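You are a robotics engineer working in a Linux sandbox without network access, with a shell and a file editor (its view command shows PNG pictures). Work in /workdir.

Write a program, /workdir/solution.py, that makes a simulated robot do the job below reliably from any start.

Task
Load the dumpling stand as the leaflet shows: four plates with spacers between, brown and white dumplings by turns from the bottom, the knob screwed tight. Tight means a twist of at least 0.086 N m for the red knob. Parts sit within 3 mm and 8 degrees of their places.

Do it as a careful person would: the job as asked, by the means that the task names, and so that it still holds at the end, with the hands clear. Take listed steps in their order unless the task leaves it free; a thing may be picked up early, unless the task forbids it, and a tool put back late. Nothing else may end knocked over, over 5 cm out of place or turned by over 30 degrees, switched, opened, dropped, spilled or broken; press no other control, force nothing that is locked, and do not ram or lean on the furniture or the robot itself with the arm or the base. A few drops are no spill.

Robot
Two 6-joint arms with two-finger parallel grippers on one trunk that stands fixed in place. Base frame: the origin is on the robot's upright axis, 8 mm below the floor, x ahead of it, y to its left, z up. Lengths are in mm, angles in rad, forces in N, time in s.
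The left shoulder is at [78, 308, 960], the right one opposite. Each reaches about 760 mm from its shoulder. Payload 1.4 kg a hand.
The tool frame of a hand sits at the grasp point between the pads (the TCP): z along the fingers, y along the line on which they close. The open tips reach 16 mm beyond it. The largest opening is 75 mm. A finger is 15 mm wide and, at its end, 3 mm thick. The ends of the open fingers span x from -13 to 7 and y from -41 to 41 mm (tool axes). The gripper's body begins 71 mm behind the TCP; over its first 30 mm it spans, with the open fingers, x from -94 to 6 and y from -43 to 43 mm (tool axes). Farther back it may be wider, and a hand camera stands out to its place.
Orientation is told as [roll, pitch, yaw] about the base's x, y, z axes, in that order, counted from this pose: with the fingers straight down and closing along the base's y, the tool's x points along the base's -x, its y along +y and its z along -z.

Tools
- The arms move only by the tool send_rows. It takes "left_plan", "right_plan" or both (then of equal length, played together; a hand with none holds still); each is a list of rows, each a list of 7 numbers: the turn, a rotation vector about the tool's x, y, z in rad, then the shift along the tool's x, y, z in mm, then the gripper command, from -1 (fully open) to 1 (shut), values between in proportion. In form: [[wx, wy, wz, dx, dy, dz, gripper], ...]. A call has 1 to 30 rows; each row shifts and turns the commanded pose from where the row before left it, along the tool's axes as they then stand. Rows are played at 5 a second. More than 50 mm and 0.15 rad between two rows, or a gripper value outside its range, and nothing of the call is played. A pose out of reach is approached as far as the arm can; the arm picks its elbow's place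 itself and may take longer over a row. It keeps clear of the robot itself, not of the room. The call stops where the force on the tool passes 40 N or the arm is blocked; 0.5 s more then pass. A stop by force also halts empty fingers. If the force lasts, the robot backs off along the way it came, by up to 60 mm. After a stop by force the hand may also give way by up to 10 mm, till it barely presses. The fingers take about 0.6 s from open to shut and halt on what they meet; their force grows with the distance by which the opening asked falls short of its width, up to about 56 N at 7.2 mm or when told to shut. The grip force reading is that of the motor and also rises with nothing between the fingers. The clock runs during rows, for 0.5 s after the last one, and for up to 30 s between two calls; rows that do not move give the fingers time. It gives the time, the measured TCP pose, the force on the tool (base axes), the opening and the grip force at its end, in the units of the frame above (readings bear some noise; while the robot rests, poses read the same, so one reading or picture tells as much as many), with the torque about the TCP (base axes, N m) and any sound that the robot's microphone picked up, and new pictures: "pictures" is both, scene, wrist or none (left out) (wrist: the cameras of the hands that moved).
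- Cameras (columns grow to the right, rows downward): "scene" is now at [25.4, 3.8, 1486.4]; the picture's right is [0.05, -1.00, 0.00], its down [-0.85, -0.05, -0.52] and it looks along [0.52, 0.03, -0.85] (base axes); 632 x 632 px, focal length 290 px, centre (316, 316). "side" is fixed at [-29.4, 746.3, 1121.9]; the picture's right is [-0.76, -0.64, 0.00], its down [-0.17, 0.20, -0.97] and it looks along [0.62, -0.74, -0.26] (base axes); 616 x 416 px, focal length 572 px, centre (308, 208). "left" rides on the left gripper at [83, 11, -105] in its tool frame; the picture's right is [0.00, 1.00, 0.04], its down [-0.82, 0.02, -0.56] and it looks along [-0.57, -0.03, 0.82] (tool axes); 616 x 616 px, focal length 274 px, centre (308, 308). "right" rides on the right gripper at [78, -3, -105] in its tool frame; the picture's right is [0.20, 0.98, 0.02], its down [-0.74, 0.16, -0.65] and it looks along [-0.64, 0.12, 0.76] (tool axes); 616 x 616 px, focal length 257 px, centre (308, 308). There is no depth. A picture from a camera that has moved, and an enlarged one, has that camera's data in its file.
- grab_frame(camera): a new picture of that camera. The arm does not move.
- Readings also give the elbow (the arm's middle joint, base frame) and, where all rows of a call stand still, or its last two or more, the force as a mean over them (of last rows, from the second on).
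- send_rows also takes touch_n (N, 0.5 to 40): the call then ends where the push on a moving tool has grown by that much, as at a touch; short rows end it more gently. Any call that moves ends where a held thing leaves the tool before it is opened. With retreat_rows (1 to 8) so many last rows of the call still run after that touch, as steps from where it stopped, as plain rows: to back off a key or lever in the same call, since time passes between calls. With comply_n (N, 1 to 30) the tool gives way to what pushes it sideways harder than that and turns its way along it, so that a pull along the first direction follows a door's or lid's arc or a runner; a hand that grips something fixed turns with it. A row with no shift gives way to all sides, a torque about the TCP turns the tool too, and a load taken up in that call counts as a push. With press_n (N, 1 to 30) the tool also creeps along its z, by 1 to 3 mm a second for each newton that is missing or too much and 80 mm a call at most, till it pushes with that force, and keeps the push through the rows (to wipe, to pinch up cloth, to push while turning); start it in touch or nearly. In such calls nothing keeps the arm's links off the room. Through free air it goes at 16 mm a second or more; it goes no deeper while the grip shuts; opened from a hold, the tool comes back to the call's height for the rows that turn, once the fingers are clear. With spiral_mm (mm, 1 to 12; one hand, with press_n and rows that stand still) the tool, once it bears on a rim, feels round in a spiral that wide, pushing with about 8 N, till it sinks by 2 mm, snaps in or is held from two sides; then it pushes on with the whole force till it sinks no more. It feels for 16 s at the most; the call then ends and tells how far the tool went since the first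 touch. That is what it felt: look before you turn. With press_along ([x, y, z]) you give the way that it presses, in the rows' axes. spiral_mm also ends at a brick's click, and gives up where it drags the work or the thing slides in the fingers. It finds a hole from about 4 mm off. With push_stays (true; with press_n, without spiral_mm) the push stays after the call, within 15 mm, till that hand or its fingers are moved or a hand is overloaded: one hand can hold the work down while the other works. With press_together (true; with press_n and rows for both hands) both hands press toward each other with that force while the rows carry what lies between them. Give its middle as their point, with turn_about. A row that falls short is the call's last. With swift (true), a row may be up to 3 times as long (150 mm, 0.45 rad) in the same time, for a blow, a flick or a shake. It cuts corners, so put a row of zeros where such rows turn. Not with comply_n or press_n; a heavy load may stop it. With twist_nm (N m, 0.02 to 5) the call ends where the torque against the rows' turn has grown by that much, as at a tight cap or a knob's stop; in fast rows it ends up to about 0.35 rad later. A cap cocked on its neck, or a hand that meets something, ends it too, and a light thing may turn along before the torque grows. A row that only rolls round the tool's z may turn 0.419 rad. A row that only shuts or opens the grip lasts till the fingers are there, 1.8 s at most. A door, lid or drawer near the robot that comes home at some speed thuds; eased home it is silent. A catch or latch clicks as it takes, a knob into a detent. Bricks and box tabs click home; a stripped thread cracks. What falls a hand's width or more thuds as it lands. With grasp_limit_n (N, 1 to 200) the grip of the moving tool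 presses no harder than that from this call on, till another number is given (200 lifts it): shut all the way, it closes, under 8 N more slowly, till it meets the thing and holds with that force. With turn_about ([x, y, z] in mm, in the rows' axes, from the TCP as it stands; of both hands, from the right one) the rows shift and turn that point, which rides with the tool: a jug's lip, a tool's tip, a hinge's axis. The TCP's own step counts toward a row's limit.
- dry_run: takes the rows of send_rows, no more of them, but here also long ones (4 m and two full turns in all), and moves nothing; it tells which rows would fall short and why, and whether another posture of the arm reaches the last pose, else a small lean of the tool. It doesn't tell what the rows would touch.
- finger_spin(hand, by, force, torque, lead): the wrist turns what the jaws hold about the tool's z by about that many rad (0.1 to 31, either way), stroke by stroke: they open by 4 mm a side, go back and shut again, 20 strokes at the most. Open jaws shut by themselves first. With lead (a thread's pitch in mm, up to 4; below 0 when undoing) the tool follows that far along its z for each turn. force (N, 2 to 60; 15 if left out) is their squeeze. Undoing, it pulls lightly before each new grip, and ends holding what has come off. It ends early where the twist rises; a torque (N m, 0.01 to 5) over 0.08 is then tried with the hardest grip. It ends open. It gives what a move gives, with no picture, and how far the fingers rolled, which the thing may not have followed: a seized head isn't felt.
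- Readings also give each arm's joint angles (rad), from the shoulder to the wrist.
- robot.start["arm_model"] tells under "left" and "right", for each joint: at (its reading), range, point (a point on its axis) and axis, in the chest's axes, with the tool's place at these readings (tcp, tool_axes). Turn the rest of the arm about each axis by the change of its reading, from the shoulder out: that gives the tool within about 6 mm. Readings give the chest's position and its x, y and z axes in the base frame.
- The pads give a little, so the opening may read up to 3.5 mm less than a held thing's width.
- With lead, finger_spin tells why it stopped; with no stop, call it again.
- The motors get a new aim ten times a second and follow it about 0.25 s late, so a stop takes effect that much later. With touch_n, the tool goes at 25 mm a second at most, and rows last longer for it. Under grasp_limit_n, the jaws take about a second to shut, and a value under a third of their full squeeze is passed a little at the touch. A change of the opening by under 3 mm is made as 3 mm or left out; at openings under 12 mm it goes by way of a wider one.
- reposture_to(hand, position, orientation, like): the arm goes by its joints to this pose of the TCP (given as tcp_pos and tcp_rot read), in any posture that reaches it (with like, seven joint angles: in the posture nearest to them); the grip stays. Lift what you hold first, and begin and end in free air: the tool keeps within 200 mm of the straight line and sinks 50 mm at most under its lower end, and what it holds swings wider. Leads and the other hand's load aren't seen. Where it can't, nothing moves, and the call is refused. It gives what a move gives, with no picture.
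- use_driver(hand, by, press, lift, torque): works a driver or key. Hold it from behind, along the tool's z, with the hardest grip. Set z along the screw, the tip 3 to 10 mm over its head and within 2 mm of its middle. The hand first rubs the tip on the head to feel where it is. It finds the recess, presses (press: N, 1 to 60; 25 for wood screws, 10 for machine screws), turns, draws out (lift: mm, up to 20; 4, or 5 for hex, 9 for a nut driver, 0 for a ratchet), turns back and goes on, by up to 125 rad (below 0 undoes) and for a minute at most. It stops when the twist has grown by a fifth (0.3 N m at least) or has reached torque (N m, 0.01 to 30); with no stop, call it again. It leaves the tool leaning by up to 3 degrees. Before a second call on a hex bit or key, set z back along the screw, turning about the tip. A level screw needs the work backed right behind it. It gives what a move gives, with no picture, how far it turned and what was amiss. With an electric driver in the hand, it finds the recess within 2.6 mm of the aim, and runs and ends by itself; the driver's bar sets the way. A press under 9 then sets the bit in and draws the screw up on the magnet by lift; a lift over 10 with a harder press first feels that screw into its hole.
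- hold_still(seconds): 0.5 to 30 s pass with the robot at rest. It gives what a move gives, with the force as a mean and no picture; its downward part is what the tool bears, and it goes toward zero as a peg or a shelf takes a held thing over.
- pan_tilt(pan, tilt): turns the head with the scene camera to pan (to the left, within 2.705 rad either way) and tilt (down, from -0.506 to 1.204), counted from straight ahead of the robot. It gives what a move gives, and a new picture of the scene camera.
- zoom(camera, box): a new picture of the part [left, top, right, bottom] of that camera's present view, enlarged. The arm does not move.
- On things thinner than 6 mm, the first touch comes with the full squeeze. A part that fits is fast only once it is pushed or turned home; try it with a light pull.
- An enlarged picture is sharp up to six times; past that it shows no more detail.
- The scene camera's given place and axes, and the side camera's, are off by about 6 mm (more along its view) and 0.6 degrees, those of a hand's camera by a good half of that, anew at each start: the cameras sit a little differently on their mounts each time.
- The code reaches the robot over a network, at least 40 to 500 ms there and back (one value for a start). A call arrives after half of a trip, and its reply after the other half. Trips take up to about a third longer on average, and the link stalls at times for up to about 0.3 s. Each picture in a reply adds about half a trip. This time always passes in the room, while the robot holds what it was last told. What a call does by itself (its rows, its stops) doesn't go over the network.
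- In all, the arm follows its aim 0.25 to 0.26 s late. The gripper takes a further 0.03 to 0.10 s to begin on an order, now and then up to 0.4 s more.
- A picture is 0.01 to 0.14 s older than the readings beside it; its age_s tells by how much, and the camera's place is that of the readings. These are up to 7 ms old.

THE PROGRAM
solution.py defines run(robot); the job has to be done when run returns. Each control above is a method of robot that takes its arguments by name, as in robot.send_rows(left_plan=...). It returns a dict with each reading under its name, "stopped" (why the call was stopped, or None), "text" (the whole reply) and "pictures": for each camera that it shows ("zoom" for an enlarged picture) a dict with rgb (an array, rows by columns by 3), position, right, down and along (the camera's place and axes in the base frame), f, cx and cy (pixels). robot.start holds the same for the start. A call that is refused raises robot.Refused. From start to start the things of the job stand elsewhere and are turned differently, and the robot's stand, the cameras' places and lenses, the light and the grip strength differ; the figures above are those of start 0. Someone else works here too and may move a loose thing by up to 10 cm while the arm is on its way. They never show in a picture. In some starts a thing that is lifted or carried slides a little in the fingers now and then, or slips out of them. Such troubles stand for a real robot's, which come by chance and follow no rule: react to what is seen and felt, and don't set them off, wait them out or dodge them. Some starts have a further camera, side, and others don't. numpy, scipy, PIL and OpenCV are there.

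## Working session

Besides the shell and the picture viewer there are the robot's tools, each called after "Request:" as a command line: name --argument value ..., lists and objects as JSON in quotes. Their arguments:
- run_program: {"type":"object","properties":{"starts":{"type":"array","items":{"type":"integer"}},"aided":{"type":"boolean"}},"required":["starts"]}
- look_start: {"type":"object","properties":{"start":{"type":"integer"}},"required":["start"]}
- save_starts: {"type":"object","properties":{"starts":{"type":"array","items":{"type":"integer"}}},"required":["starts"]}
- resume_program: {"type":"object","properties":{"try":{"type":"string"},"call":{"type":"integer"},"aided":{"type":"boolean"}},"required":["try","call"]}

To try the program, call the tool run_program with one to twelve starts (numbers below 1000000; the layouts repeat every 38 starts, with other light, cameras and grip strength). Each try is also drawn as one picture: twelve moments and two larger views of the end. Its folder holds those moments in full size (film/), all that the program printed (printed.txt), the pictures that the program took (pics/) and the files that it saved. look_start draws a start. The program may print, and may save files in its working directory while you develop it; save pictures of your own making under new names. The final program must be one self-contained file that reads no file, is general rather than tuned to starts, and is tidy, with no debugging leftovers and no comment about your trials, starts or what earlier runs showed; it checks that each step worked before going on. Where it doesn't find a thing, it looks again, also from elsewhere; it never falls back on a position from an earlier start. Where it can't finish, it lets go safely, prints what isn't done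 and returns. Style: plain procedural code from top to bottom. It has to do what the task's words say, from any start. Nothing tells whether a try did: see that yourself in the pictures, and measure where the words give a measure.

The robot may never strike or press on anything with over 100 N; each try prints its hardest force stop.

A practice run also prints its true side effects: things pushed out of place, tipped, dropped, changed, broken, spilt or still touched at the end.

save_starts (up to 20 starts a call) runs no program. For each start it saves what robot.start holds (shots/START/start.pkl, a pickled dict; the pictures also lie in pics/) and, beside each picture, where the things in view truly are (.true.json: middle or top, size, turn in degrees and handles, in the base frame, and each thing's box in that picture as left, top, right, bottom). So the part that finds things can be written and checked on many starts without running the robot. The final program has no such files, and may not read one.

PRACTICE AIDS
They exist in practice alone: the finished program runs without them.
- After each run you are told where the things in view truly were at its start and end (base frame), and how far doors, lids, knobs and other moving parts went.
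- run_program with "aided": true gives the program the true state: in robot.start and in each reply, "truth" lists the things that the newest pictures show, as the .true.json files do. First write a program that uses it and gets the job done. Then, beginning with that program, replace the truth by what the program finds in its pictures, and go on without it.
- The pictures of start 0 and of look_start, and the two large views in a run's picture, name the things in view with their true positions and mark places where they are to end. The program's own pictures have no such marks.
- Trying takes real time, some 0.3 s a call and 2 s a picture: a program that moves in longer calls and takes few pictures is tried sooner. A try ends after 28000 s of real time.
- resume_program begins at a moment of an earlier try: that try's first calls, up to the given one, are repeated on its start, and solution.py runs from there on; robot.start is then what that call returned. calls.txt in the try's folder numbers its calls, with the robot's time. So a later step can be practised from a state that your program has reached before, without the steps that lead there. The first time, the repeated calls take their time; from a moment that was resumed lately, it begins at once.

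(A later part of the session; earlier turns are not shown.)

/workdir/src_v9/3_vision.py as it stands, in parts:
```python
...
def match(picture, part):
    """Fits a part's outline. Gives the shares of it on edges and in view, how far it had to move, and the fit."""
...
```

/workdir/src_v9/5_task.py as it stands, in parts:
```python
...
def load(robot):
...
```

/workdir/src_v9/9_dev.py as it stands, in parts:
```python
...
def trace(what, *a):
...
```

```bash
cd /workdir; ls runs/060_start86 | head -40; grep -E "squeeze|STEP" runs/060_start86/trace.txt | cut -c1-140 | head -90; cat src/9_dev.py
```

```text
c0001.pkl
c0008.pkl
c0028.pkl
c0089.pkl
c0146.pkl
c0236.pkl
c0317.pkl
c0350.pkl
c0385.pkl
c0441.pkl
c0546.pkl
c0610.pkl
c0616.pkl
c0664.pkl
c0697.pkl
c0783.pkl
c0879.pkl
c0949.pkl
c0981.pkl
c1014.pkl
c1082.pkl
c1165.pkl
c1236.pkl
c1278.pkl
c1291.pkl
c1304.pkl
c1317.pkl
c1330.pkl
c1343.pkl
c1356.pkl
c1369.pkl
c1382.pkl
c1395.pkl
c1408.pkl
c1421.pkl
c1434.pkl
c1447.pkl
c1461.pkl
c1476.pkl
c1503.pkl
[1 1s] STEP 0 []
[8 9s] STEP 0 []
[28 74s] STEP 0 plate steel []
[89 175s] STEP 1 dumpling brown []
[104 198s] NOTE squeeze 2.50 [0.1, 0.1, 0.1]
[110 206s] NOTE squeeze -0.40 [0.4, 0.7, 1.2, 0.3, 1.0, 0.7]
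[114 211s] NOTE squeeze 1.60 [0.0, 0.1, 0.1]
[120 219s] NOTE squeeze -1.30 [1.2, 1.1, 0.8, 1.0, 0.7, 0.8]
[126 227s] NOTE squeeze -1.30 [0.5, 1.2, 1.4, 1.0, 0.7, 0.8]
[146 253s] STEP 2 dumpling brown []
[178 314s] NOTE squeeze 3.02 [0.0, 0.1, 0.1]
[184 322s] NOTE squeeze 0.22 [1.1, 0.5, 0.6, 0.5, 0.6, 0.4]
[188 327s] NOTE squeeze 2.22 [0.0, 0.1, 0.0]
[194 335s] NOTE squeeze -0.68 [0.8, 0.4, 0.8, 1.0, 0.7, 0.0]
[198 340s] NOTE squeeze 1.32 [0.0, 0.1, 0.1]
[204 348s] NOTE squeeze -1.48 [0.9, 1.1, 0.9, 0.6, 1.2, 0.8]
[210 356s] NOTE squeeze -1.48 [1.0, 1.4, 1.3, 1.1, 0.8, 0.7]
[236 389s] STEP 3 dumpling brown []
[250 410s] NOTE squeeze 3.42 [0.0, 0.1, 0.1]
[256 418s] NOTE squeeze 0.52 [0.6, 0.3, 0.7, 0.7, 0.2, 1.0]
[260 423s] NOTE squeeze 2.52 [0.1, 0.0, 0.0]
[266 431s] NOTE squeeze -0.38 [0.9, 0.9, 1.0, 0.7, 0.3, 1.1]
[273 440s] NOTE squeeze 1.62 [0.7, 0.2, 0.3, 0.1, 0.3, 0.4]
[277 445s] NOTE squeeze 2.62 [0.0, 0.1, 0.1]
[283 453s] NOTE squeeze -0.18 [1.0, 0.7, 0.6, 1.0, 0.7, 0.3]
[287 458s] NOTE squeeze 1.82 [0.1, 0.1, 0.0]
[293 466s] NOTE squeeze -0.98 [0.8, 0.8, 1.0, 0.9, 1.1, 1.4]
[299 474s] NOTE squeeze -0.98 [1.4, 1.2, 1.3, 1.2, 1.0, 0.9]
[317 496s] STEP 4 spacer black []
[350 553s] STEP 5 plate steel []
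[385 610s] STEP 6 dumpling white []
[398 630s] NOTE squeeze 3.00 [0.1, 0.1, 0.1]
[404 638s] NOTE squeeze 0.10 [0.7, 0.5, 0.5, 1.6, 1.0, 0.8]
[408 643s] NOTE squeeze 2.10 [0.2, 0.0, 0.1]
[414 651s] NOTE squeeze -0.70 [1.2, 0.9, 0.5, 0.6, 1.4, 0.9]
[420 659s] NOTE squeeze -0.70 [0.7, 0.7, 0.9, 1.0, 1.3, 1.1]
[441 685s] STEP 7 dumpling white []
[468 737s] NOTE squeeze 3.18 [0.2, 0.0, 0.0]
[474 745s] NOTE squeeze 0.28 [0.5, 0.7, 0.3, 0.7, 0.1, 1.0]
[478 751s] NOTE squeeze 2.28 [0.0, 0.1, 0.0]
[484 758s] NOTE squeeze -0.62 [0.6, 0.9, 0.9, 0.2, 1.2, 1.1]
[488 764s] NOTE squeeze 1.48 [0.1, 0.1, 0.2]
[491 768s] NOTE squeeze -0.42 [0.0, 0.1, 0.0]
[495 773s] NOTE squeeze 0.58 [0.1, 0.0, 0.0]
[501 780s] NOTE squeeze -2.32 [0.5, 0.4, 0.0, 0.5, 0.0, 0.8]
[505 786s] NOTE squeeze -0.22 [0.1, 0.0, 0.1]
[511 793s] NOTE squeeze -3.12 [0.5, 0.9, 0.3, 0.8, 0.8, 0.5]
[515 799s] NOTE squeeze -1.12 [0.1, 0.0, 0.0]
[521 806s] NOTE squeeze -3.92 [1.6, 1.4, 0.9, 1.0, 1.7, 0.9]
[527 814s] NOTE squeeze -3.92 [1.6, 1.2, 1.2, 1.1, 1.7, 1.3]
[546 837s] STEP 8 dumpling white []
[559 857s] NOTE squeeze 2.98 [0.1, 0.0, 0.0]
[565 864s] NOTE squeeze 0.18 [0.5, 0.5, 0.1, 0.7, 0.3, 1.0]
[569 870s] NOTE squeeze 2.18 [0.1, 0.0, 0.0]
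[575 877s] NOTE squeeze -0.72 [0.7, 0.7, 0.3, 0.7, 0.5, 0.4]
[579 883s] NOTE squeeze 1.28 [0.0, 0.0, 0.0]
[585 890s] NOTE squeeze -1.62 [0.5, 0.7, 0.9, 1.2, 0.7, 1.0]
[591 899s] NOTE squeeze -1.62 [1.0, 1.2, 0.1, 0.7, 1.2, 1.1]
[610 921s] STEP 9 spacer black []
[616 930s] STEP 9 spacer black []
[664 1018s] STEP 10 plate steel []
[697 1072s] STEP 11 dumpling brown []
[713 1096s] NOTE squeeze 3.38 [0.0, 0.1, 0.0]
[719 1103s] NOTE squeeze 0.48 [0.3, 0.1, 0.0, 0.2, 0.1, 0.5]
[723 1109s] NOTE squeeze 2.48 [0.0, 0.0, 0.0]
[729 1116s] NOTE squeeze -0.42 [0.7, 0.9, 0.7, 0.8, 0.7, 0.4]
[733 1122s] NOTE squeeze 1.58 [0.1, 0.0, 0.0]
[739 1130s] NOTE squeeze -0.22 [0.7, 0.7, 0.4, 0.3, 0.2, 0.7]
[746 1139s] NOTE squeeze 0.88 [0.3, 0.2, 0.8, 0.6, 0.7, 0.2]
[750 1145s] NOTE squeeze 1.78 [0.0, 0.1, 0.0]
[756 1152s] NOTE squeeze -1.02 [0.7, 1.6, 0.9, 0.7, 0.6, 0.9]
[762 1160s] NOTE squeeze -1.02 [0.4, 1.4, 1.1, 0.5, 0.5, 1.0]
[783 1190s] STEP 12 dumpling brown []
[809 1240s] NOTE squeeze 3.36 [0.0, 0.0, 0.0]
[815 1248s] NOTE squeeze 0.46 [0.9, 0.4, 1.2, 0.4, 0.3, 0.4]
[819 1253s] NOTE squeeze 2.46 [0.1, 0.0, 0.1]
[825 1261s] NOTE squeeze -0.44 [0.8, 1.0, 0.5, 0.9, 0.8, 0.9]
[832 1270s] NOTE squeeze 1.66 [0.2, 0.5, 0.5, 0.3, 0.1, 0.0]
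[836 1275s] NOTE squeeze 2.66 [0.1, 0.0, 0.1]
[842 1283s] NOTE squeeze -0.24 [0.6, 0.2, 0.7, 0.7, 0.5, 1.0]
[846 1288s] NOTE squeeze 1.76 [0.0, 0.0, 0.0]
[852 1296s] NOTE squeeze -1.04 [1.2, 1.1, 1.3, 1.0, 1.0, 1.3]
[858 1304s] NOTE squeeze -1.04 [1.2, 1.4, 1.4, 0.9, 0.9, 1.1]
[879 1334s] STEP 13 dumpling brown []
[893 1354s] NOTE squeeze 2.96 [0.0, 0.0, 0.1]
[899 1362s] NOTE squeeze 0.06 [0.3, 0.2, 0.5, 0.4, 0.7, 0.2]
[903 1368s] NOTE squeeze 2.06 [0.1, 0.1, 0.2]
[909 1375s] NOTE squeeze -0.74 [0.1, 0.4, 1.2, 0.7, 0.8, 0.3]
[913 1381s] NOTE squeeze 1.26 [0.1, 0.0, 0.0]
[919 1388s] NOTE squeeze -1.54 [1.1, 0.5, 1.1, 0.7, 1.7, 1.4]


import pickle, sys, os, traceback, time, copy
np.set_printoptions(precision=2, suppress=True, linewidth=250)
DEV = {'n': 0, 'fits': [], 'log': [], 'out': None, 't': 0, 'last': {}}
RESUME = None
def say(*a):
    if DEV['out'] is None: DEV['out'] = open('trace.txt', 'w')
    print(f"[{DEV['n']} {DEV['t']:.0f}s]", *[f'{x:.2f}' if isinstance(x, float) else x for x in a], file=DEV['out'], flush=True)
def nm(p): return (p['colour'] if p['kind'] == 'dumpling' else p['kind'])[:2] + str([i for i, x in enumerate(PARTS) if x is p][0])
def caller():
    f = sys._getframe(2); o = []
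    while f and f.f_code.co_name not in ('run', 'load', 'persist'): o.append(f.f_code.co_name); f = f.f_back
    return '<'.join([n for n in o[1:] if n != 'look'][:2])
def state(): return (dict(MODEL, views={k: dict(v, rgb=np.zeros(v['rgb'].shape[:2] + (0,))) for k, v in MODEL['views'].items()}), NODES, PARTS, LOADED, ARMS, CAMERAS, DEV['n'])
def restore(fn):
    m, n, p, l, a, c, DEV['n'] = pickle.load(open(fn, 'rb')); MODEL.update(m); NODES[:] = n; PARTS[:] = p; LOADED[:] = l; ARMS.update(a); CAMERAS.update(c)
def trace(what, *a):
    if what == 'fit': DEV['fits'].append(a)
    elif what == 'look':
        pic = a[0]; name = [k for k, v in CAMERAS.items() if v is pic['camera']][0]; im = pic['rgb'].copy(); F = [t for t in DEV['fits'] if t[0] is pic]; DEV['fits'] = []
        for t in F:
            ok = t[3] >= .55 and t[4] <= 30
            for u in t[2][::2]: cv2.circle(im, tuple(int(v) for v in np.clip((u - .5) * 16, -1e5, 1e5)), 8, (0, 255, 255) if ok else (255, 0, 255), -1, cv2.LINE_AA, 4)
        k = 1 if name == 'scene' else -1
        cv2.imwrite(f"o{pic.get('n', 0):04d}.jpg", im[::k, ::k, ::-1], [1, 88])
        say('look', name, caller(), f"s={MODEL['scale']:.3f}", len(F), ' '.join(f"{nm(t[1])}{'*' * (t[1]['state'] == 'held')}:{t[3]:.2f}/{t[4]:.0f}" + ('(%.1f %.1f %.1f|%.1f %.1f)' % (*t[7][:3], norm(t[7][3:5]) / DEG, t[7][5] / DEG) if t[1]['state'] == 'held' or t[4] > 8 else '') for t in F if t[1]['state'] == 'held' or t[3] < .55 or t[4] > 8))
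    elif what == 'drive': say('  drive', a[0], a[1], a[2].astype(int), (a[3] * 1e3).round(1), 'F', DEV['last'].get(a[0] + '_ft_force'), 'gap', DEV['last'].get(a[0] + '_finger_gap'))
    elif what == 'settle': say(' settle', caller(), *a)
    elif what == 'plan': b = a[1]; say('PLAN', float(a[0]), *([nm(b[0]), middle(b[0]).round(), b[1], np.degrees(b[2:4]).round(), b[4]['point'].round(), b[4].get('lean', '')] if b else []))
    elif what == 'axis':
        if DEV['n'] > 8 or a[2] > a[1]: say('axis', nm(a[0]), float(a[1]), float(a[2]), round(lean_of(a[3]) / DEG), round(bearing(a[3][:3, 2]) / DEG), middle(a[0]).round())
    elif what == 'note': say('NOTE', *a)
    elif what == 'seek': DEV['fits'] = []; say('seek', nm(a[0]), np.array(a[1]) if len(a[1]) < 20 else (np.argmax(a[1]), np.sort(a[1])[-4:]))
    elif what == 'candidate':
        if a[2] and (DEV['n'] > 8 or a[0]['state'] != 'loose' or lean_of(a[0]['pose']) > .3): say('FOUND' if a[0]['state'] == 'loose' else 'cand', nm(a[0]), float(a[1]), middle(a[0]).round(), 'lean', lean_of(a[0]['pose']) / DEG, *[float(t[3]) for t in DEV['fits'][-1:]])
        DEV['fits'] = []
    elif what == 'step': say('STEP', *a, [(nm(p), round(float(p['doubts']), 1)) for p in known_parts() if p['doubts'] > .9]); pickle.dump(state(), open(f"c{DEV['n']:04d}.pkl", 'wb'))
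class Proxy:
    def __init__(s, robot): s.r = robot; s.start = robot.start; s.Refused = robot.Refused; s.truth = {}; s.keep('start', {}, robot.start)
    def keep(s, name, kw, r):
        for p in (r.get('pictures') or {}).values(): p['n'] = DEV['n']
        DEV['log'].append((name, kw, {k: ({c: {a: b for a, b in p.items() if a != 'rgb'} for c, p in v.items()} if k == 'pictures' else v) for k, v in r.items()}))
        if 'time_s' in r: DEV['t'] = r['time_s']; DEV['last'] = r
        extra = [l for l in r['text'].split('\n') if l and not l.startswith(('left_', 'right_', 'time_s', 'chest', 'head')) and 'times; it has' not in l and l != 'taken' and 'joints allow' not in l]
        if extra and name != 'start': say('TEXT', name, extra)
        for i, t in enumerate(r.get('truth') or []):
            v = (*t['centre'], t.get('tilt'), t.get('yaw')); old = s.truth.setdefault(t['name'], set())
            if v not in old and name != 'start' and (DEV['n'] > 30 or t['name'] == 'stand foot'): say('TRUTH', t['name'], v)
            old.add(v)
    def __getattr__(s, name):
        def call(**kw):
            r = getattr(s.r, name)(**kw); DEV['n'] += 1; s.keep(name, kw, r); return r
        return call
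_run = run
def run(robot):
    try:
        if RESUME: MODEL['vacant'] = []; restore(RESUME); robot = Proxy(robot); load(robot); withdraw(robot)
        else: _run(Proxy(robot))
    except BaseException: say(traceback.format_exc()); print(traceback.format_exc().splitlines()[-1])
    finally: pickle.dump(DEV['log'], open('log.pkl', 'wb')); say('END', len(LOADED), 'cpu', time.process_time())
```

```bash
cd /workdir; ls runs/060_start86 | grep -v -E "^c[0-9]|^o[0-9]"; grep -l -i "broken" runs/*/*.txt runs/*/*.json 2>/dev/null | head; sed -n '465,530p' runs/060_start86/calls.txt | cut -c1-200 | grep -v hold_still
```

```text
calls.txt
film
film.png
log.pkl
pics
printed.txt
solution.py
trace.txt
465 733.5 s send_rows
466 734.9 s send_rows
469 738.8 s send_rows
475 746.8 s send_rows
476 748.2 s send_rows
479 752.1 s send_rows
485 759.7 s send_rows
486 761.0 s send_rows
489 765.1 s send_rows
492 768.9 s send_rows
493 770.3 s send_rows
496 774.2 s send_rows
502 781.8 s send_rows
503 783.1 s send_rows
506 787.0 s send_rows
512 794.8 s send_rows
513 796.2 s send_rows
516 800.1 s send_rows
522 808.3 s send_rows
528 814.8 s grab_frame
529 818.9 s send_rows
530 819.1 s zoom
```

```bash
cd /workdir; cat src/4_motion.py
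```

```text
# ---------------------------------------------------------------- moving

BENCH_EDGE, BENCH_TOP = 210, 897
BENCH = np.array([(BENCH_EDGE, y, BENCH_TOP) for y in range(-600, 601, 15)])
STIFFNESS = np.array([80e3, 80e3, 80e3, 13e3, 10e3, 10e3])
FRICTION = np.array([.003, .011, .011, .009, .005, .005])
JERK = np.array([.0013, .0022, .0025, .0025, .002, .0015])
STAND_WEIGHT, PART_WEIGHT = 6.3, .45


def joints_for(side, T):
    """The true joint angles for a true tool pose, and the margin that the motors have to their limits."""
    arm = ARMS[side]
    q, span = solve(inv(where(arm['on'])) @ T)
    motor = q - arm['basis'] @ arm['errors']
    return q, min(span, (JOINT_LIMITS - abs(motor)).min())


def radial(side, point):
    return bearing(point[:2] - arm_base(side)[:2, 3])


def surroundings(side, gap, load=(), ignore=(), other_at=None):
    """What an arm and its load have to keep clear of, with the other hand where it is or at the given poses."""
    other = ARMS[OTHER[side]]
    skip = list(ignore) + held(side) + LOADED * carries_stand(side)
    points = [BENCH, apply(where(MODEL['board']), MODEL['tray'])]
    points += [apply(sized(where(part)), SKINS[part['kind']]) for part in known_parts()
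               if not any(part is one for one in skip)]
    postures = [other['frames']] if other_at is None else [chain(joints_for(OTHER[side], T)[0]) for T in other_at]
    for frames, (joint, body) in itertools.product(postures, arm_solids(OTHER[side], other['gap'])):
        corners = body['corners'] + 15 * np.sign(body['corners'] - body['centre'])
        points.append(apply(where(other['on']) @ frames[joint], (2 * corners + corners[:, None]).reshape(-1, 3) / 3))
    bodies = [(joint, np.eye(4), body) for joint, body in arm_solids(side, gap)]
    bodies += [(6, sized(part['pose']), body) for part in load for body in SOLIDS[part['kind']]]
    return {'side': side, 'points': cKDTree(np.vstack(points)), 'bodies': bodies, 'floor': where(MODEL['board'])[2, 3]}


def clearance(around, T, enough=30):
    """The free room round the arm at a tool pose; below zero in a collision or out of reach."""
    q, margin = joints_for(around['side'], T)
    room = min(enough, 400 * (margin - .025))
    if room < -30:
        return room
    frames, base = chain(q), where(ARMS[around['side']]['on'])
    for joint, pose, body in around['bodies']:
        F = base @ frames[joint] @ pose
        corners = apply(F, body['corners'])
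        room = min(room, corners[:, 2].min() - around['floor'],
                   np.maximum(corners[:, 0] - BENCH_EDGE, corners[:, 2] - BENCH_TOP).min())
        near = around['points'].query_ball_point(apply(F, body['centre']), body['reach'] + enough)
        if near:
            planes = body['planes'] @ inv(F)
            room = min(room, (around['points'].data[near] @ planes[:, :3].T + planes[:, 3]).max(1).min())
    return room


def route(around, start, goal):
    """A free way between two tool poses: straight if it can be, else over points tried at random."""
    ends = [(T, clearance(around, T)) for T in (start, goal)]

    def free(A, B, margin):
        path = between(A, B, 10, .05)
        return all(clearance(around, path[i]) >= min([margin] + [room - 1 + .12 * norm((path[i] - T)[:3, 3])
                                                                 for T, room in ends])
                   for i in [-1, *RNG.permutation(len(path) - 1)])

    ways = ([[start]], [[goal]])
    stops = [start, goal] if free(start, goal, 25) else None
    for attempt in range(900):
        if stops:
            return [T for A, B in zip(stops, stops[1:]) for T in between(A, B, 10, .05)]
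        margin, wide = 25 * .998 ** attempt, min(1, .3 + attempt / 40) * RNG.uniform(.15, 1)
        via = start @ motion(vector(inv(start) @ goal) * np.clip(RNG.uniform(-.4, 1.4), 0, 1))
        via = shift(*wide * RNG.uniform([-150, -120, -20], [80, 120, 260])) @ via
        via = via @ motion(np.r_[0, 0, 0, RNG.normal(0, .25 * wide ** 2, 3)])
        for known in ways:
            known.sort(key=lambda way: norm((way[-1] - via)[:3, 3]) + 60 * len(way))
        links = [next((way + [via] for way in known[:5] if free(way[-1], via, margin)), None) for known in ways]
        for known, link in zip(ways, links):
            known += [link] if link else []
        stops = links[0] + links[1][-2::-1] if all(links) else None
    raise RuntimeError(f"the {around['side']} arm finds no free way")


def way_out(around, T):
    """A pose above and behind a grip, from which the hand comes and goes most freely."""
    options = [raised(T, up) @ shift(0, 0, -back) for up, back in ((35, 20), (45, 0), (20, 40), (5, 55))]
    return max(options, key=lambda out: sum(clearance(around, P, 12) for P in between(T, out, 12)))


def send(robot, side, aims, **options):
    """Plays a list of motor aims, one a row, within the joints' limits."""
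    arm = ARMS[side]
    aims, rows = np.clip(aims, -JOINT_LIMITS, JOINT_LIMITS), []
    for q in aims:
        for T in between(arm['aim'], arm_base(side) @ chain(q)[6], 48, .145):
            v = vector(inv(arm['aim']) @ T)
            rows.append([round(float(x), 9) for x in (*v[3:], *v[:3], arm['grip'])])
            arm['aim'] = T
    arm['aim'] = arm_base(side) @ chain(aims[-1])[6]
    for first in range(0, len(rows), 30):
        reply = take_readings(robot.send_rows(**{side + '_plan': rows[first:first + 30]}, **options))
        if reply['stopped']:
            for each in SIDE:
                ARMS[each]['aim'] = read_tool(reply, each)
            raise RuntimeError(f"the {side} arm was stopped: {reply['stopped']}")
        if 'out of reach' in reply['text']:
            arm['aim'] = arm_base(side) @ chain(arm['q'] + arm['sag'])[6]
            raise RuntimeError(f'the {side} arm fell short of its aim')
    return reply


def anchor(robot, side):
    """States a resting arm's aim outright, as small errors add up over many rows."""
    arm = ARMS[side]
    T = arm_base(side) @ chain(arm['q'] + arm['sag'])[6]
    angles = Rotation.from_matrix((T @ DOWN)[:3, :3]).as_euler('xyz')
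    with contextlib.suppress(robot.Refused):
        take_readings(robot.reposture_to(hand=side, position=T[:3, 3].tolist(), orientation=angles.tolist(),
                                         like=arm['posture']))
        arm['aim'] = T


def drive(robot, side, targets, learn=.3, push=0, **options):
    """Moves through true joint angles, aiming ahead by the joints' friction, the load and a push downward."""
    arm = ARMS[side]
    push -= (STAND_WEIGHT + PART_WEIGHT * len(LOADED)) * carries_stand(side)
    offset = arm['basis'] @ arm['errors']
    reached, ways, aims = arm['q'] + offset, np.zeros(6), []
    for target in targets:
        moving = abs(target - reached) > 2e-4
        ways = np.where(moving, np.sign(target - reached), ways)
        reached = np.where(moving, target, reached)
        motor = reached - offset + np.eye(6)[0] * abs(ways[0]) * (ways[0] + arm['play']) * GEAR_PLAY
        frames = chain(reached)
        torques = -push * frames[6][2, :3] @ jacobian(frames)[:3]
        aims.append(motor + arm['sag'] + ways * arm['friction'] + torques / STIFFNESS)
    reply = send(robot, side, aims + aims[-1:], **options)
    short = (motor - arm['q']) * np.where(ways == 0, 2 * (abs(motor - arm['q']) > .003), 1)
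    lesson = learn * np.clip(short, -.01, .01)
    arm['sag'] = np.clip(arm['sag'] + lesson, -.04, .04)
    arm['friction'] = np.clip(arm['friction'] + ways * lesson / 5, .5 * FRICTION, 2 * FRICTION)
    trace('drive', side, len(targets), ways, short, arm['sag'], arm['friction'])
    return reply


def follow(robot, side, path, **options):
    return drive(robot, side, [joints_for(side, T)[0] for T in path], **options)


def glide(robot, side, goal, step=6, **options):
    """A straight, slow move."""
    return follow(robot, side, between(where(ARMS[side]), goal, step, step / 100), **options)


def travel(robot, side, goal):
    """A move through free air that speeds up and slows down gently."""
    arm = ARMS[side]
    if norm(vector(inv(where(arm)) @ goal) / np.repeat([12, .06], 3)) < 1:
        return
    around = surroundings(side, max(arm['gap'], 37.5 * (1 - arm['grip'])), held(side))
    path = [where(arm)] + route(around, where(arm), goal)
    joints = np.array([joints_for(side, T)[0] for T in path])
    t = np.linspace(0, 1, min(29, len(path) // 2 + 4))[1:]
    at = (3 * t ** 2 - 2 * t ** 3) * (len(path) - 1)
    drive(robot, side, np.array([np.interp(at, range(len(path)), column) for column in joints.T]).T)


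def settle(robot, side, goal, across=.7, height=1., tries=10):
    """Nudges the fewest joints that it takes until the tool is that near the goal."""
    arm = ARMS[side]
    weight = np.kron(np.eye(2), goal[:3, :3]) / np.array([across, across, height, .015, .015, .04])[:, None]
    for attempt in range(tries):
        miss = weight @ vector(inv(where(arm)) @ goal)
        if norm(miss) < 1.2 + attempt / 10:
            break
        J = weight @ jacobian(arm['frames'])
        options = []
        for use in itertools.product((0, 1), repeat=6):
            step = np.linalg.lstsq(J * use, miss, rcond=None)[0] * use
            options.append((norm(miss - J @ step) ** 2 + norm(J * JERK * use) ** 2, step))
        step = min(options[1:], key=lambda option: option[0])[1]
        drive(robot, side, [arm['q'] + arm['basis'] @ arm['errors'] + step], .5)
    trace('settle', side, attempt, (goal - where(arm))[:3, 3])
    return norm((goal - where(arm))[:3, 3])


def dip(robot, side, depth):
    """Lowers the tool by the shoulder alone, which keeps it from straying sideways."""
    arm = ARMS[side]
    step = np.eye(6)[1] * depth / (norm(arm['pose'][:2, 3]) - 20)
    drive(robot, side, [arm['q'] + arm['basis'] @ arm['errors'] + step * k / 5 for k in range(1, 6)], 0)


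def ease_off(robot, side):
    """Takes back whatever the arm pushes with. Gives its aim."""
    rest = [ARMS[side]['q'] + ARMS[side]['sag']]
    send(robot, side, rest)
    return rest


def set_fingers(robot, side, gap, force=200, rest=None):
    """Moves the fingers, with the arm at rest."""
    rest = rest or ease_off(robot, side)
    ARMS[side]['grip'] = 1 - min(gap, 75) / 37.5
    send(robot, side, rest * 3, grasp_limit_n=force)


def snap(robot, name, point=None, width=0):
    """Takes a picture, enlarged to that width round a point if one is given."""
    if point is None:
        return prepare(name, robot.grab_frame(camera=name)['pictures'][name])
    whole = MODEL['views'][name]
    ray = apply(inv(where(CAMERAS[name])), point)
    size = min(whole['rgb'].shape[:2])
    half = np.clip(whole['f'] * width / 2 / max(ray[2], 1), size / 12, size / 2)
    u, v = np.clip(project(whole, ray), half, size - half)
    reply = robot.zoom(camera=name, box=[int(u - half), int(v - half), int(u + half), int(v + half)])
    return prepare(name, reply['pictures']['zoom'])


def look(robot, names, point=None, width=0):
    """Fits the model to a new picture from each of these cameras, and marks the parts that they show."""
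    for part in PARTS:
        part['seen'] = False
    for name in names:
        study(snap(robot, name, point, width))
```

```bash
cd /workdir; cat > ps.py <<'EOF'
import sys,re,glob
# pinch sequences: print those with a short step or narrowing
for d in sorted(sum([glob.glob(f'runs/{r}_*') for r in sys.argv[1:]],[])):
    seq=[]; seqs=[]
    for l in open(d+'/trace.txt'):
        m=re.match(r'\[(\d+) \d+s\] NOTE squeeze (\S+) \[(.*)\]',l)
        if m:
            r=[float(x) for x in m[3].split(',')]
            seq.append((int(m[1]),float(m[2]),sum(r)/len(r),r))
        elif 'STEP' in l or 'PLAN' in l:
            if seq: seqs.append(seq)
            seq=[]
    for s in seqs:
        for i,(a,b) in enumerate(zip(s,s[1:])):
            if a[2]<.22 and b[1]<a[1] and abs(a[1]-b[1]-2.85)>.25:
                print(d[5:],a[0],' '.join(('*' if j==i else '')+f'{x[1]:.1f}:{x[2]:.2f}' for j,x in enumerate(s)), a[3])
EOF
python3 ps.py 060 059 057 | cut -c1-220
```

```text
059_start101 224 3.0:0.10 0.2:0.22 2.2:0.10 -0.6:0.83 *1.2:0.07 -1.4:1.25 -1.4:1.35 [0.1, 0.0, 0.1]
059_start101 449 3.0:0.13 0.2:0.45 2.2:0.07 -0.6:0.72 *1.2:0.07 -1.4:1.50 -1.4:1.47 [0.0, 0.2, 0.0]
059_start101 519 3.0:0.03 0.2:0.53 2.2:0.10 -0.6:0.62 *1.2:0.03 -1.4:1.15 -1.4:0.93 [0.0, 0.1, 0.0]
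059_start103 114 2.6:0.07 -0.5:0.85 *1.4:0.07 -1.2:1.30 -1.2:1.53 [0.0, 0.0, 0.2]
059_start77 79 *3.1:0.00 -0.1:0.83 2.0:0.03 -0.8:1.08 -0.8:1.23 [0.0, 0.0, 0.0]
059_start77 169 *2.7:0.07 -0.5:0.57 1.6:0.10 -1.2:1.00 -1.2:1.05 [0.0, 0.1, 0.1]
059_start77 347 *3.0:0.07 -0.2:0.67 1.9:0.00 -0.9:0.97 -0.9:1.12 [0.1, 0.1, 0.0]
059_start77 450 3.3:0.07 0.2:0.45 2.3:0.03 -0.5:0.78 *1.2:0.07 -1.2:1.37 -1.2:1.08 [0.0, 0.1, 0.1]
059_start77 684 *3.0:0.03 -0.2:0.80 1.9:0.10 -0.9:1.22 -0.9:1.48 [0.1, 0.0, 0.0]
059_start77 743 *3.0:0.10 -0.2:1.02 -0.2:0.93 [0.1, 0.2, 0.0]
059_start77 874 *3.0:0.07 -0.2:0.77 1.9:0.07 -0.9:1.22 -0.9:1.47 [0.1, 0.0, 0.1]
059_start77 950 *3.0:0.07 -0.2:0.50 1.9:0.07 -0.9:1.47 -0.9:1.30 [0.0, 0.1, 0.1]
059_start80 182 2.4:0.00 -0.4:0.38 1.5:0.07 -1.4:0.77 *0.5:0.00 -2.1:1.28 -2.1:1.18 [0.0, 0.0, 0.0]
059_start80 535 3.4:0.03 0.3:0.10 2.2:0.07 -0.7:0.37 *1.2:0.03 -1.4:0.73 0.5:0.03 -2.4:1.48 -2.4:1.42 [0.0, 0.1, 0.0]
059_start84 253 3.2:0.07 0.1:0.35 *2.0:0.13 -0.6:0.95 -0.6:1.20 [0.1, 0.2, 0.1]
059_start86 721 3.4:0.10 0.5:0.53 2.5:0.13 -0.4:0.68 *1.7:0.18 -0.6:0.07 0.4:0.10 -2.5:0.58 -0.5:0.03 -3.3:0.88 -3.3:0.68 [0.1, 0.1, 0.3, 0.1, 0.3, 0.2]
059_start86 1569 2.9:0.07 0.0:0.57 2.0:0.07 -0.9:0.68 *1.2:0.15 -2.6:1.92 -2.6:1.75 [0.0, 0.2, 0.3, 0.0, 0.4, 0.0]
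059_start90 1274 3.2:0.10 0.4:0.53 2.4:0.07 -0.4:0.80 *1.4:0.00 -1.2:1.35 -1.2:1.37 [0.0, 0.0, 0.0]
059_start90 1524 3.2:0.07 0.4:0.45 2.4:0.03 -0.4:0.80 *1.4:0.00 -1.2:1.35 -1.2:1.27 [0.0, 0.0, 0.0]
059_start90 1676 3.2:0.07 0.4:0.32 2.4:0.07 -0.4:0.58 *1.4:0.00 -1.2:1.12 -1.2:1.13 [0.0, 0.0, 0.0]
059_start90 1768 3.2:0.10 0.4:0.72 2.4:0.13 -0.4:0.67 *1.4:0.07 -1.2:1.30 -1.2:1.10 [0.1, 0.1, 0.0]
059_start99 202 *3.4:0.10 0.2:0.07 2.3:0.07 -0.6:0.17 1.5:0.03 -1.5:0.65 0.4:0.07 -2.3:1.15 -2.3:1.00 [0.1, 0.1, 0.1]
059_start99 501 2.4:0.03 -0.3:0.68 1.6:0.00 -1.2:0.85 *0.7:0.13 -1.2:0.03 -0.1:0.00 -2.8:0.75 -1.0:0.07 -3.7:1.03 -3.7:1.33 [0.2, 0.0, 0.2]
059_start99 878 *3.3:0.07 0.1:0.38 2.2:0.03 -0.5:0.77 1.4:0.10 -1.4:1.07 -1.4:1.12 [0.0, 0.1, 0.1]
059_start99 1194 2.4:0.10 -0.5:0.75 0.5:0.77 *0.5:0.20 -3.1:2.60 -3.1:2.42 [0.1, 0.3, 0.2, 0.4, 0.0, 0.2]
060_start80 558 2.4:0.13 -0.4:0.60 1.5:0.00 -1.4:0.78 *0.5:0.07 -2.1:1.30 -2.1:1.22 [0.0, 0.1, 0.1]
060_start82 893 2.7:0.07 -0.2:0.78 *1.7:0.13 -0.8:1.23 -0.8:1.18 [0.3, 0.1, 0.1, 0.0, 0.1, 0.2]
060_start82 1034 2.7:0.03 -0.2:0.60 2.0:0.13 -0.8:0.77 *1.1:0.07 -2.8:2.12 -2.8:2.05 [0.1, 0.1, 0.0]
060_start86 488 3.2:0.07 0.3:0.55 2.3:0.03 -0.6:0.82 *1.5:0.13 -0.4:0.03 0.6:0.03 -2.3:0.37 -0.2:0.07 -3.1:0.63 -1.1:0.03 -3.9:1.25 -3.9:1.35 [0.1, 0.1, 0.2]
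060_start86 733 3.4:0.03 0.5:0.20 2.5:0.00 -0.4:0.70 *1.6:0.03 -0.2:0.50 0.9:0.47 1.8:0.03 -1.0:0.90 -1.0:0.82 [0.1, 0.0, 0.0]
060_start87 431 3.2:0.07 0.4:0.57 2.3:0.03 -0.6:0.60 *1.3:0.12 -1.2:1.13 -1.2:1.15 [0.3, 0.0, 0.1, 0.1, 0.1, 0.1]
060_start87 875 3.1:0.03 0.3:0.70 2.2:0.03 -0.7:0.75 *1.2:0.03 -1.3:0.98 -1.3:0.97 [0.0, 0.0, 0.1]
060_start90 797 3.2:0.07 0.4:0.25 2.4:0.07 -0.4:0.83 *1.4:0.03 -1.2:1.27 -1.2:1.28 [0.0, 0.0, 0.1]
060_start90 863 3.2:0.07 0.4:0.52 2.4:0.10 -0.4:0.52 *1.4:0.07 -1.2:1.00 -1.2:0.87 [0.2, 0.0, 0.0]
060_start90 1005 3.2:0.13 0.4:0.37 2.4:0.03 -0.4:0.83 *1.4:0.03 -1.2:1.32 -1.2:1.25 [0.0, 0.1, 0.0]
060_start90 1149 3.2:0.07 0.4:0.10 2.4:0.07 -0.4:0.72 *1.4:0.10 -1.2:1.17 -1.2:0.93 [0.0, 0.2, 0.1]
060_start91 446 *3.1:0.07 -0.1:0.07 2.0:0.00 -0.9:0.80 1.2:0.07 -1.7:0.80 0.4:0.07 -2.6:1.38 -2.6:1.12 [0.1, 0.0, 0.1]
060_start91 661 3.3:0.03 0.4:0.63 2.2:0.03 -0.5:0.68 *1.4:0.13 -2.2:1.88 -2.2:2.07 [0.2, 0.1, 0.1]
060_start99 1112 *3.4:0.03 0.1:0.53 2.2:0.10 -0.5:0.58 1.4:0.03 -1.4:1.20 -1.4:1.10 [0.0, 0.0, 0.1]
```

```bash
cd /workdir; python3 - <<'EOF'
import pickle
L=pickle.load(open('runs/060_start86/log.pkl','rb'))
for i in list(range(463,523))+list(range(728,740)):
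    n,kw,r=L[i]
    if n=='send_rows':
        side='left' if 'left_plan' in kw else 'right'
        p=kw[side+'_plan']
        print(i,side,'ask %.2f'%(37.5*(1-p[-1][6])),'gap',r[side+'_finger_gap'],'F',r[side+'_gripper_force'],r['time_s'],r[side+'_tcp_pos'])
EOF
```

```text
463 right ask 45.70 gap 45.8 F 0.2 731.0 [426.3, -13.9, 773.3]
464 right ask 45.70 gap 45.8 F 0.0 732.2 [425.1, -14.3, 772.6]
465 right ask 37.50 gap 37.8 F 0.1 733.5 [425.2, -14.2, 772.6]
466 right ask 35.64 gap 34.8 F 0.2 734.9 [425.0, -14.0, 772.7]
469 right ask 32.64 gap 31.9 F 0.5 738.8 [425.1, -14.1, 772.6]
475 right ask 36.80 gap 36.9 F 0.0 746.8 [425.0, -13.9, 772.7]
476 right ask 34.74 gap 33.9 F 0.0 748.2 [425.1, -14.2, 772.6]
479 right ask 31.74 gap 31.0 F 0.6 752.1 [425.0, -13.9, 772.7]
485 right ask 35.90 gap 36.0 F 0.0 759.7 [425.1, -14.2, 772.6]
486 right ask 33.84 gap 33.1 F 0.1 761.0 [425.0, -13.9, 772.7]
489 right ask 30.94 gap 31.2 F 0.0 765.1 [425.2, -14.2, 772.7]
492 right ask 35.10 gap 35.2 F 0.1 768.9 [425.2, -14.3, 772.7]
493 right ask 33.04 gap 32.2 F 0.1 770.3 [425.0, -14.0, 772.7]
496 right ask 30.04 gap 29.3 F 0.5 774.2 [425.1, -14.1, 772.7]
502 right ask 34.20 gap 34.3 F 0.1 781.8 [425.0, -13.9, 772.7]
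503 right ask 32.14 gap 31.4 F 0.1 783.1 [425.1, -14.1, 772.7]
506 right ask 29.24 gap 28.4 F 0.5 787.0 [425.0, -13.9, 772.7]
512 right ask 33.40 gap 33.5 F 0.0 794.8 [425.1, -14.1, 772.7]
513 right ask 31.34 gap 30.5 F 0.1 796.2 [425.0, -13.9, 772.7]
516 right ask 28.34 gap 27.7 F 1.6 800.1 [425.1, -14.1, 772.7]
522 right ask 28.34 gap 27.7 F 1.6 808.3 [426.0, -14.8, 802.9]
730 right ask 36.10 gap 36.2 F 0.1 1117.8 [495.1, -230.9, 771.2]
731 right ask 34.04 gap 33.2 F 0.1 1119.2 [495.1, -230.9, 771.2]
734 right ask 31.04 gap 31.4 F 0.7 1123.5 [495.1, -230.9, 771.2]
```

```bash
cd /workdir; cat > ps2.py <<'EOF'
import sys,re,glob,numpy as np
for d in sorted(sum([glob.glob(f'runs/{r}_*') for r in sys.argv[1:]],[])):
    seq=[]; seqs=[]
    for l in open(d+'/trace.txt'):
        m=re.match(r'\[(\d+) \d+s\] NOTE squeeze (\S+) \[(.*)\]',l)
        if m:
            r=[float(x) for x in m[3].split(',')]
            seq.append((int(m[1]),float(m[2]),sum(r)/len(r),r))
        elif 'STEP' in l or 'PLAN' in l:
            if seq: seqs.append(seq)
            seq=[]
    clear=np.concatenate([x[3][:3] for s in seqs for x in s if x[1]>2.1 and x[2]<.3])
    sd=np.sqrt(np.mean([np.var(x[3],ddof=1) for s in seqs for x in s if x[2]>.8]))
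    num=den=0
    for s in seqs:
        p=np.array([(x[1],x[2]) for x in s if x[2]>.4])
        if len(p)>1: p-=p.mean(0); num+=p[:,0]@p[:,1]; den+=p[:,0]@p[:,0]
    fin=[s[-1][2] for s in seqs if len(s)>2]
    print(d[5:],'clear rms %.3f max %.1f n %d'%(np.sqrt(np.mean(clear**2)),clear.max(),len(clear)),'contact sd %.2f'%sd,'k %.2f'%(-num/den),'held',np.round(np.sort(fin),1))
EOF
python3 ps2.py 060 059 | cut -c1-200
```

```text
059_start101 clear rms 0.095 max 0.2 n 60 contact sd 0.29 k 0.51 held [0.8 0.9 0.9 0.9 0.9 1.  1.  1.1 1.2 1.2 1.3 1.5]
059_start103 clear rms 0.082 max 0.2 n 36 contact sd 0.31 k 0.44 held [0.6 0.7 1.  1.1 1.1 1.2 1.2 1.2 1.2 1.3 1.3 1.5]
059_start77 clear rms 0.095 max 0.3 n 39 contact sd 0.31 k 0.51 held [0.6 0.9 1.  1.  1.  1.1 1.1 1.1 1.2 1.3 1.5 1.5]
059_start78 clear rms 0.080 max 0.2 n 39 contact sd 0.31 k 0.46 held [0.6 0.7 0.7 0.8 1.  1.  1.1 1.1 1.1 1.2 1.2 1.2]
059_start79 clear rms 0.088 max 0.2 n 45 contact sd 0.32 k 0.50 held [0.7 0.9 1.  1.  1.  1.  1.1 1.2 1.3 1.4 1.4 1.6]
059_start80 clear rms 0.069 max 0.2 n 42 contact sd 0.28 k 0.53 held [0.8 0.9 0.9 1.  1.  1.  1.1 1.1 1.2 1.3 1.4 1.4]
059_start84 clear rms 0.093 max 0.2 n 66 contact sd 0.32 k 0.34 held [0.6 0.8 0.8 0.8 0.9 1.  1.  1.1 1.1 1.2 1.2 1.3 1.4]
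059_start86 clear rms 0.095 max 0.3 n 87 contact sd 0.33 k 0.24 held [0.1 0.6 0.7 0.8 0.8 0.8 0.8 0.9 0.9 0.9 1.  1.1 1.2 1.2 1.3 1.8]
059_start89 clear rms 0.087 max 0.2 n 36 contact sd 0.29 k 0.46 held [0.7 0.7 1.  1.  1.  1.1 1.1 1.1 1.2 1.2 1.2 1.2]
059_start90 clear rms 0.101 max 0.2 n 105 contact sd 0.32 k 0.38 held [0.8 0.8 0.8 0.8 0.9 0.9 1.  1.  1.1 1.1 1.1 1.2 1.2 1.3 1.3 1.4 1.4 1.4
 1.5]
059_start95 clear rms 0.092 max 0.2 n 39 contact sd 0.30 k 0.24 held [0.6 0.8 0.9 1.  1.  1.  1.  1.  1.  1.1 1.2 1.2]
059_start99 clear rms 0.078 max 0.2 n 48 contact sd 0.31 k 0.38 held [0.8 0.8 0.9 1.  1.1 1.1 1.1 1.2 1.2 1.2 1.2 1.3 2.4]
060_start101 clear rms 0.080 max 0.2 n 60 contact sd 0.28 k 0.44 held [0.7 0.8 0.9 1.  1.  1.  1.1 1.2 1.2 1.2 1.3 1.3]
060_start78 clear rms 0.064 max 0.1 n 39 contact sd 0.28 k 0.48 held [0.8 0.9 0.9 1.  1.  1.1 1.1 1.1 1.2 1.2 1.2 1.2]
060_start80 clear rms 0.082 max 0.2 n 39 contact sd 0.32 k 0.57 held [1.  1.  1.1 1.1 1.2 1.2 1.2 1.5 1.5 1.5 1.6 1.6]
060_start81 clear rms 0.097 max 0.2 n 36 contact sd 0.32 k 0.42 held [0.9 0.9 0.9 0.9 0.9 1.  1.1 1.1 1.2 1.2 1.3 1.3]
060_start82 clear rms 0.078 max 0.1 n 39 contact sd 0.30 k 0.50 held [0.5 0.8 1.  1.  1.  1.  1.1 1.2 1.2 1.2 1.2 2.1]
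060_start85 clear rms 0.072 max 0.2 n 42 contact sd 0.33 k 0.37 held [0.9 0.9 0.9 1.  1.  1.  1.1 1.2 1.2 1.2 1.2 1.3 1.3]
060_start86 clear rms 0.072 max 0.2 n 72 contact sd 0.29 k 0.21 held [0.4 0.6 0.8 0.9 0.9 0.9 1.  1.  1.2 1.2 1.2 1.3]
060_start87 clear rms 0.085 max 0.3 n 54 contact sd 0.29 k 0.40 held [0.7 0.8 1.  1.  1.  1.  1.1 1.1 1.2 1.2 1.3 1.4]
060_start90 clear rms 0.086 max 0.2 n 60 contact sd 0.32 k 0.37 held [0.8 0.8 0.9 0.9 0.9 0.9 1.  1.1 1.2 1.3 1.3 1.3]
060_start91 clear rms 0.065 max 0.1 n 45 contact sd 0.31 k 0.47 held [0.9 0.9 0.9 0.9 1.  1.1 1.1 1.2 1.2 1.2 1.2 2.1]
060_start93 clear rms 0.081 max 0.2 n 66 contact sd 0.29 k 0.42 held [0.8 0.9 0.9 1.  1.  1.  1.1 1.2 1.2 1.2 1.3 1.3]
060_start99 clear rms 0.094 max 0.2 n 48 contact sd 0.29 k 0.47 held [0.8 0.8 0.9 0.9 1.1 1.1 1.1 1.1 1.1 1.2 1.2 1.3]
```

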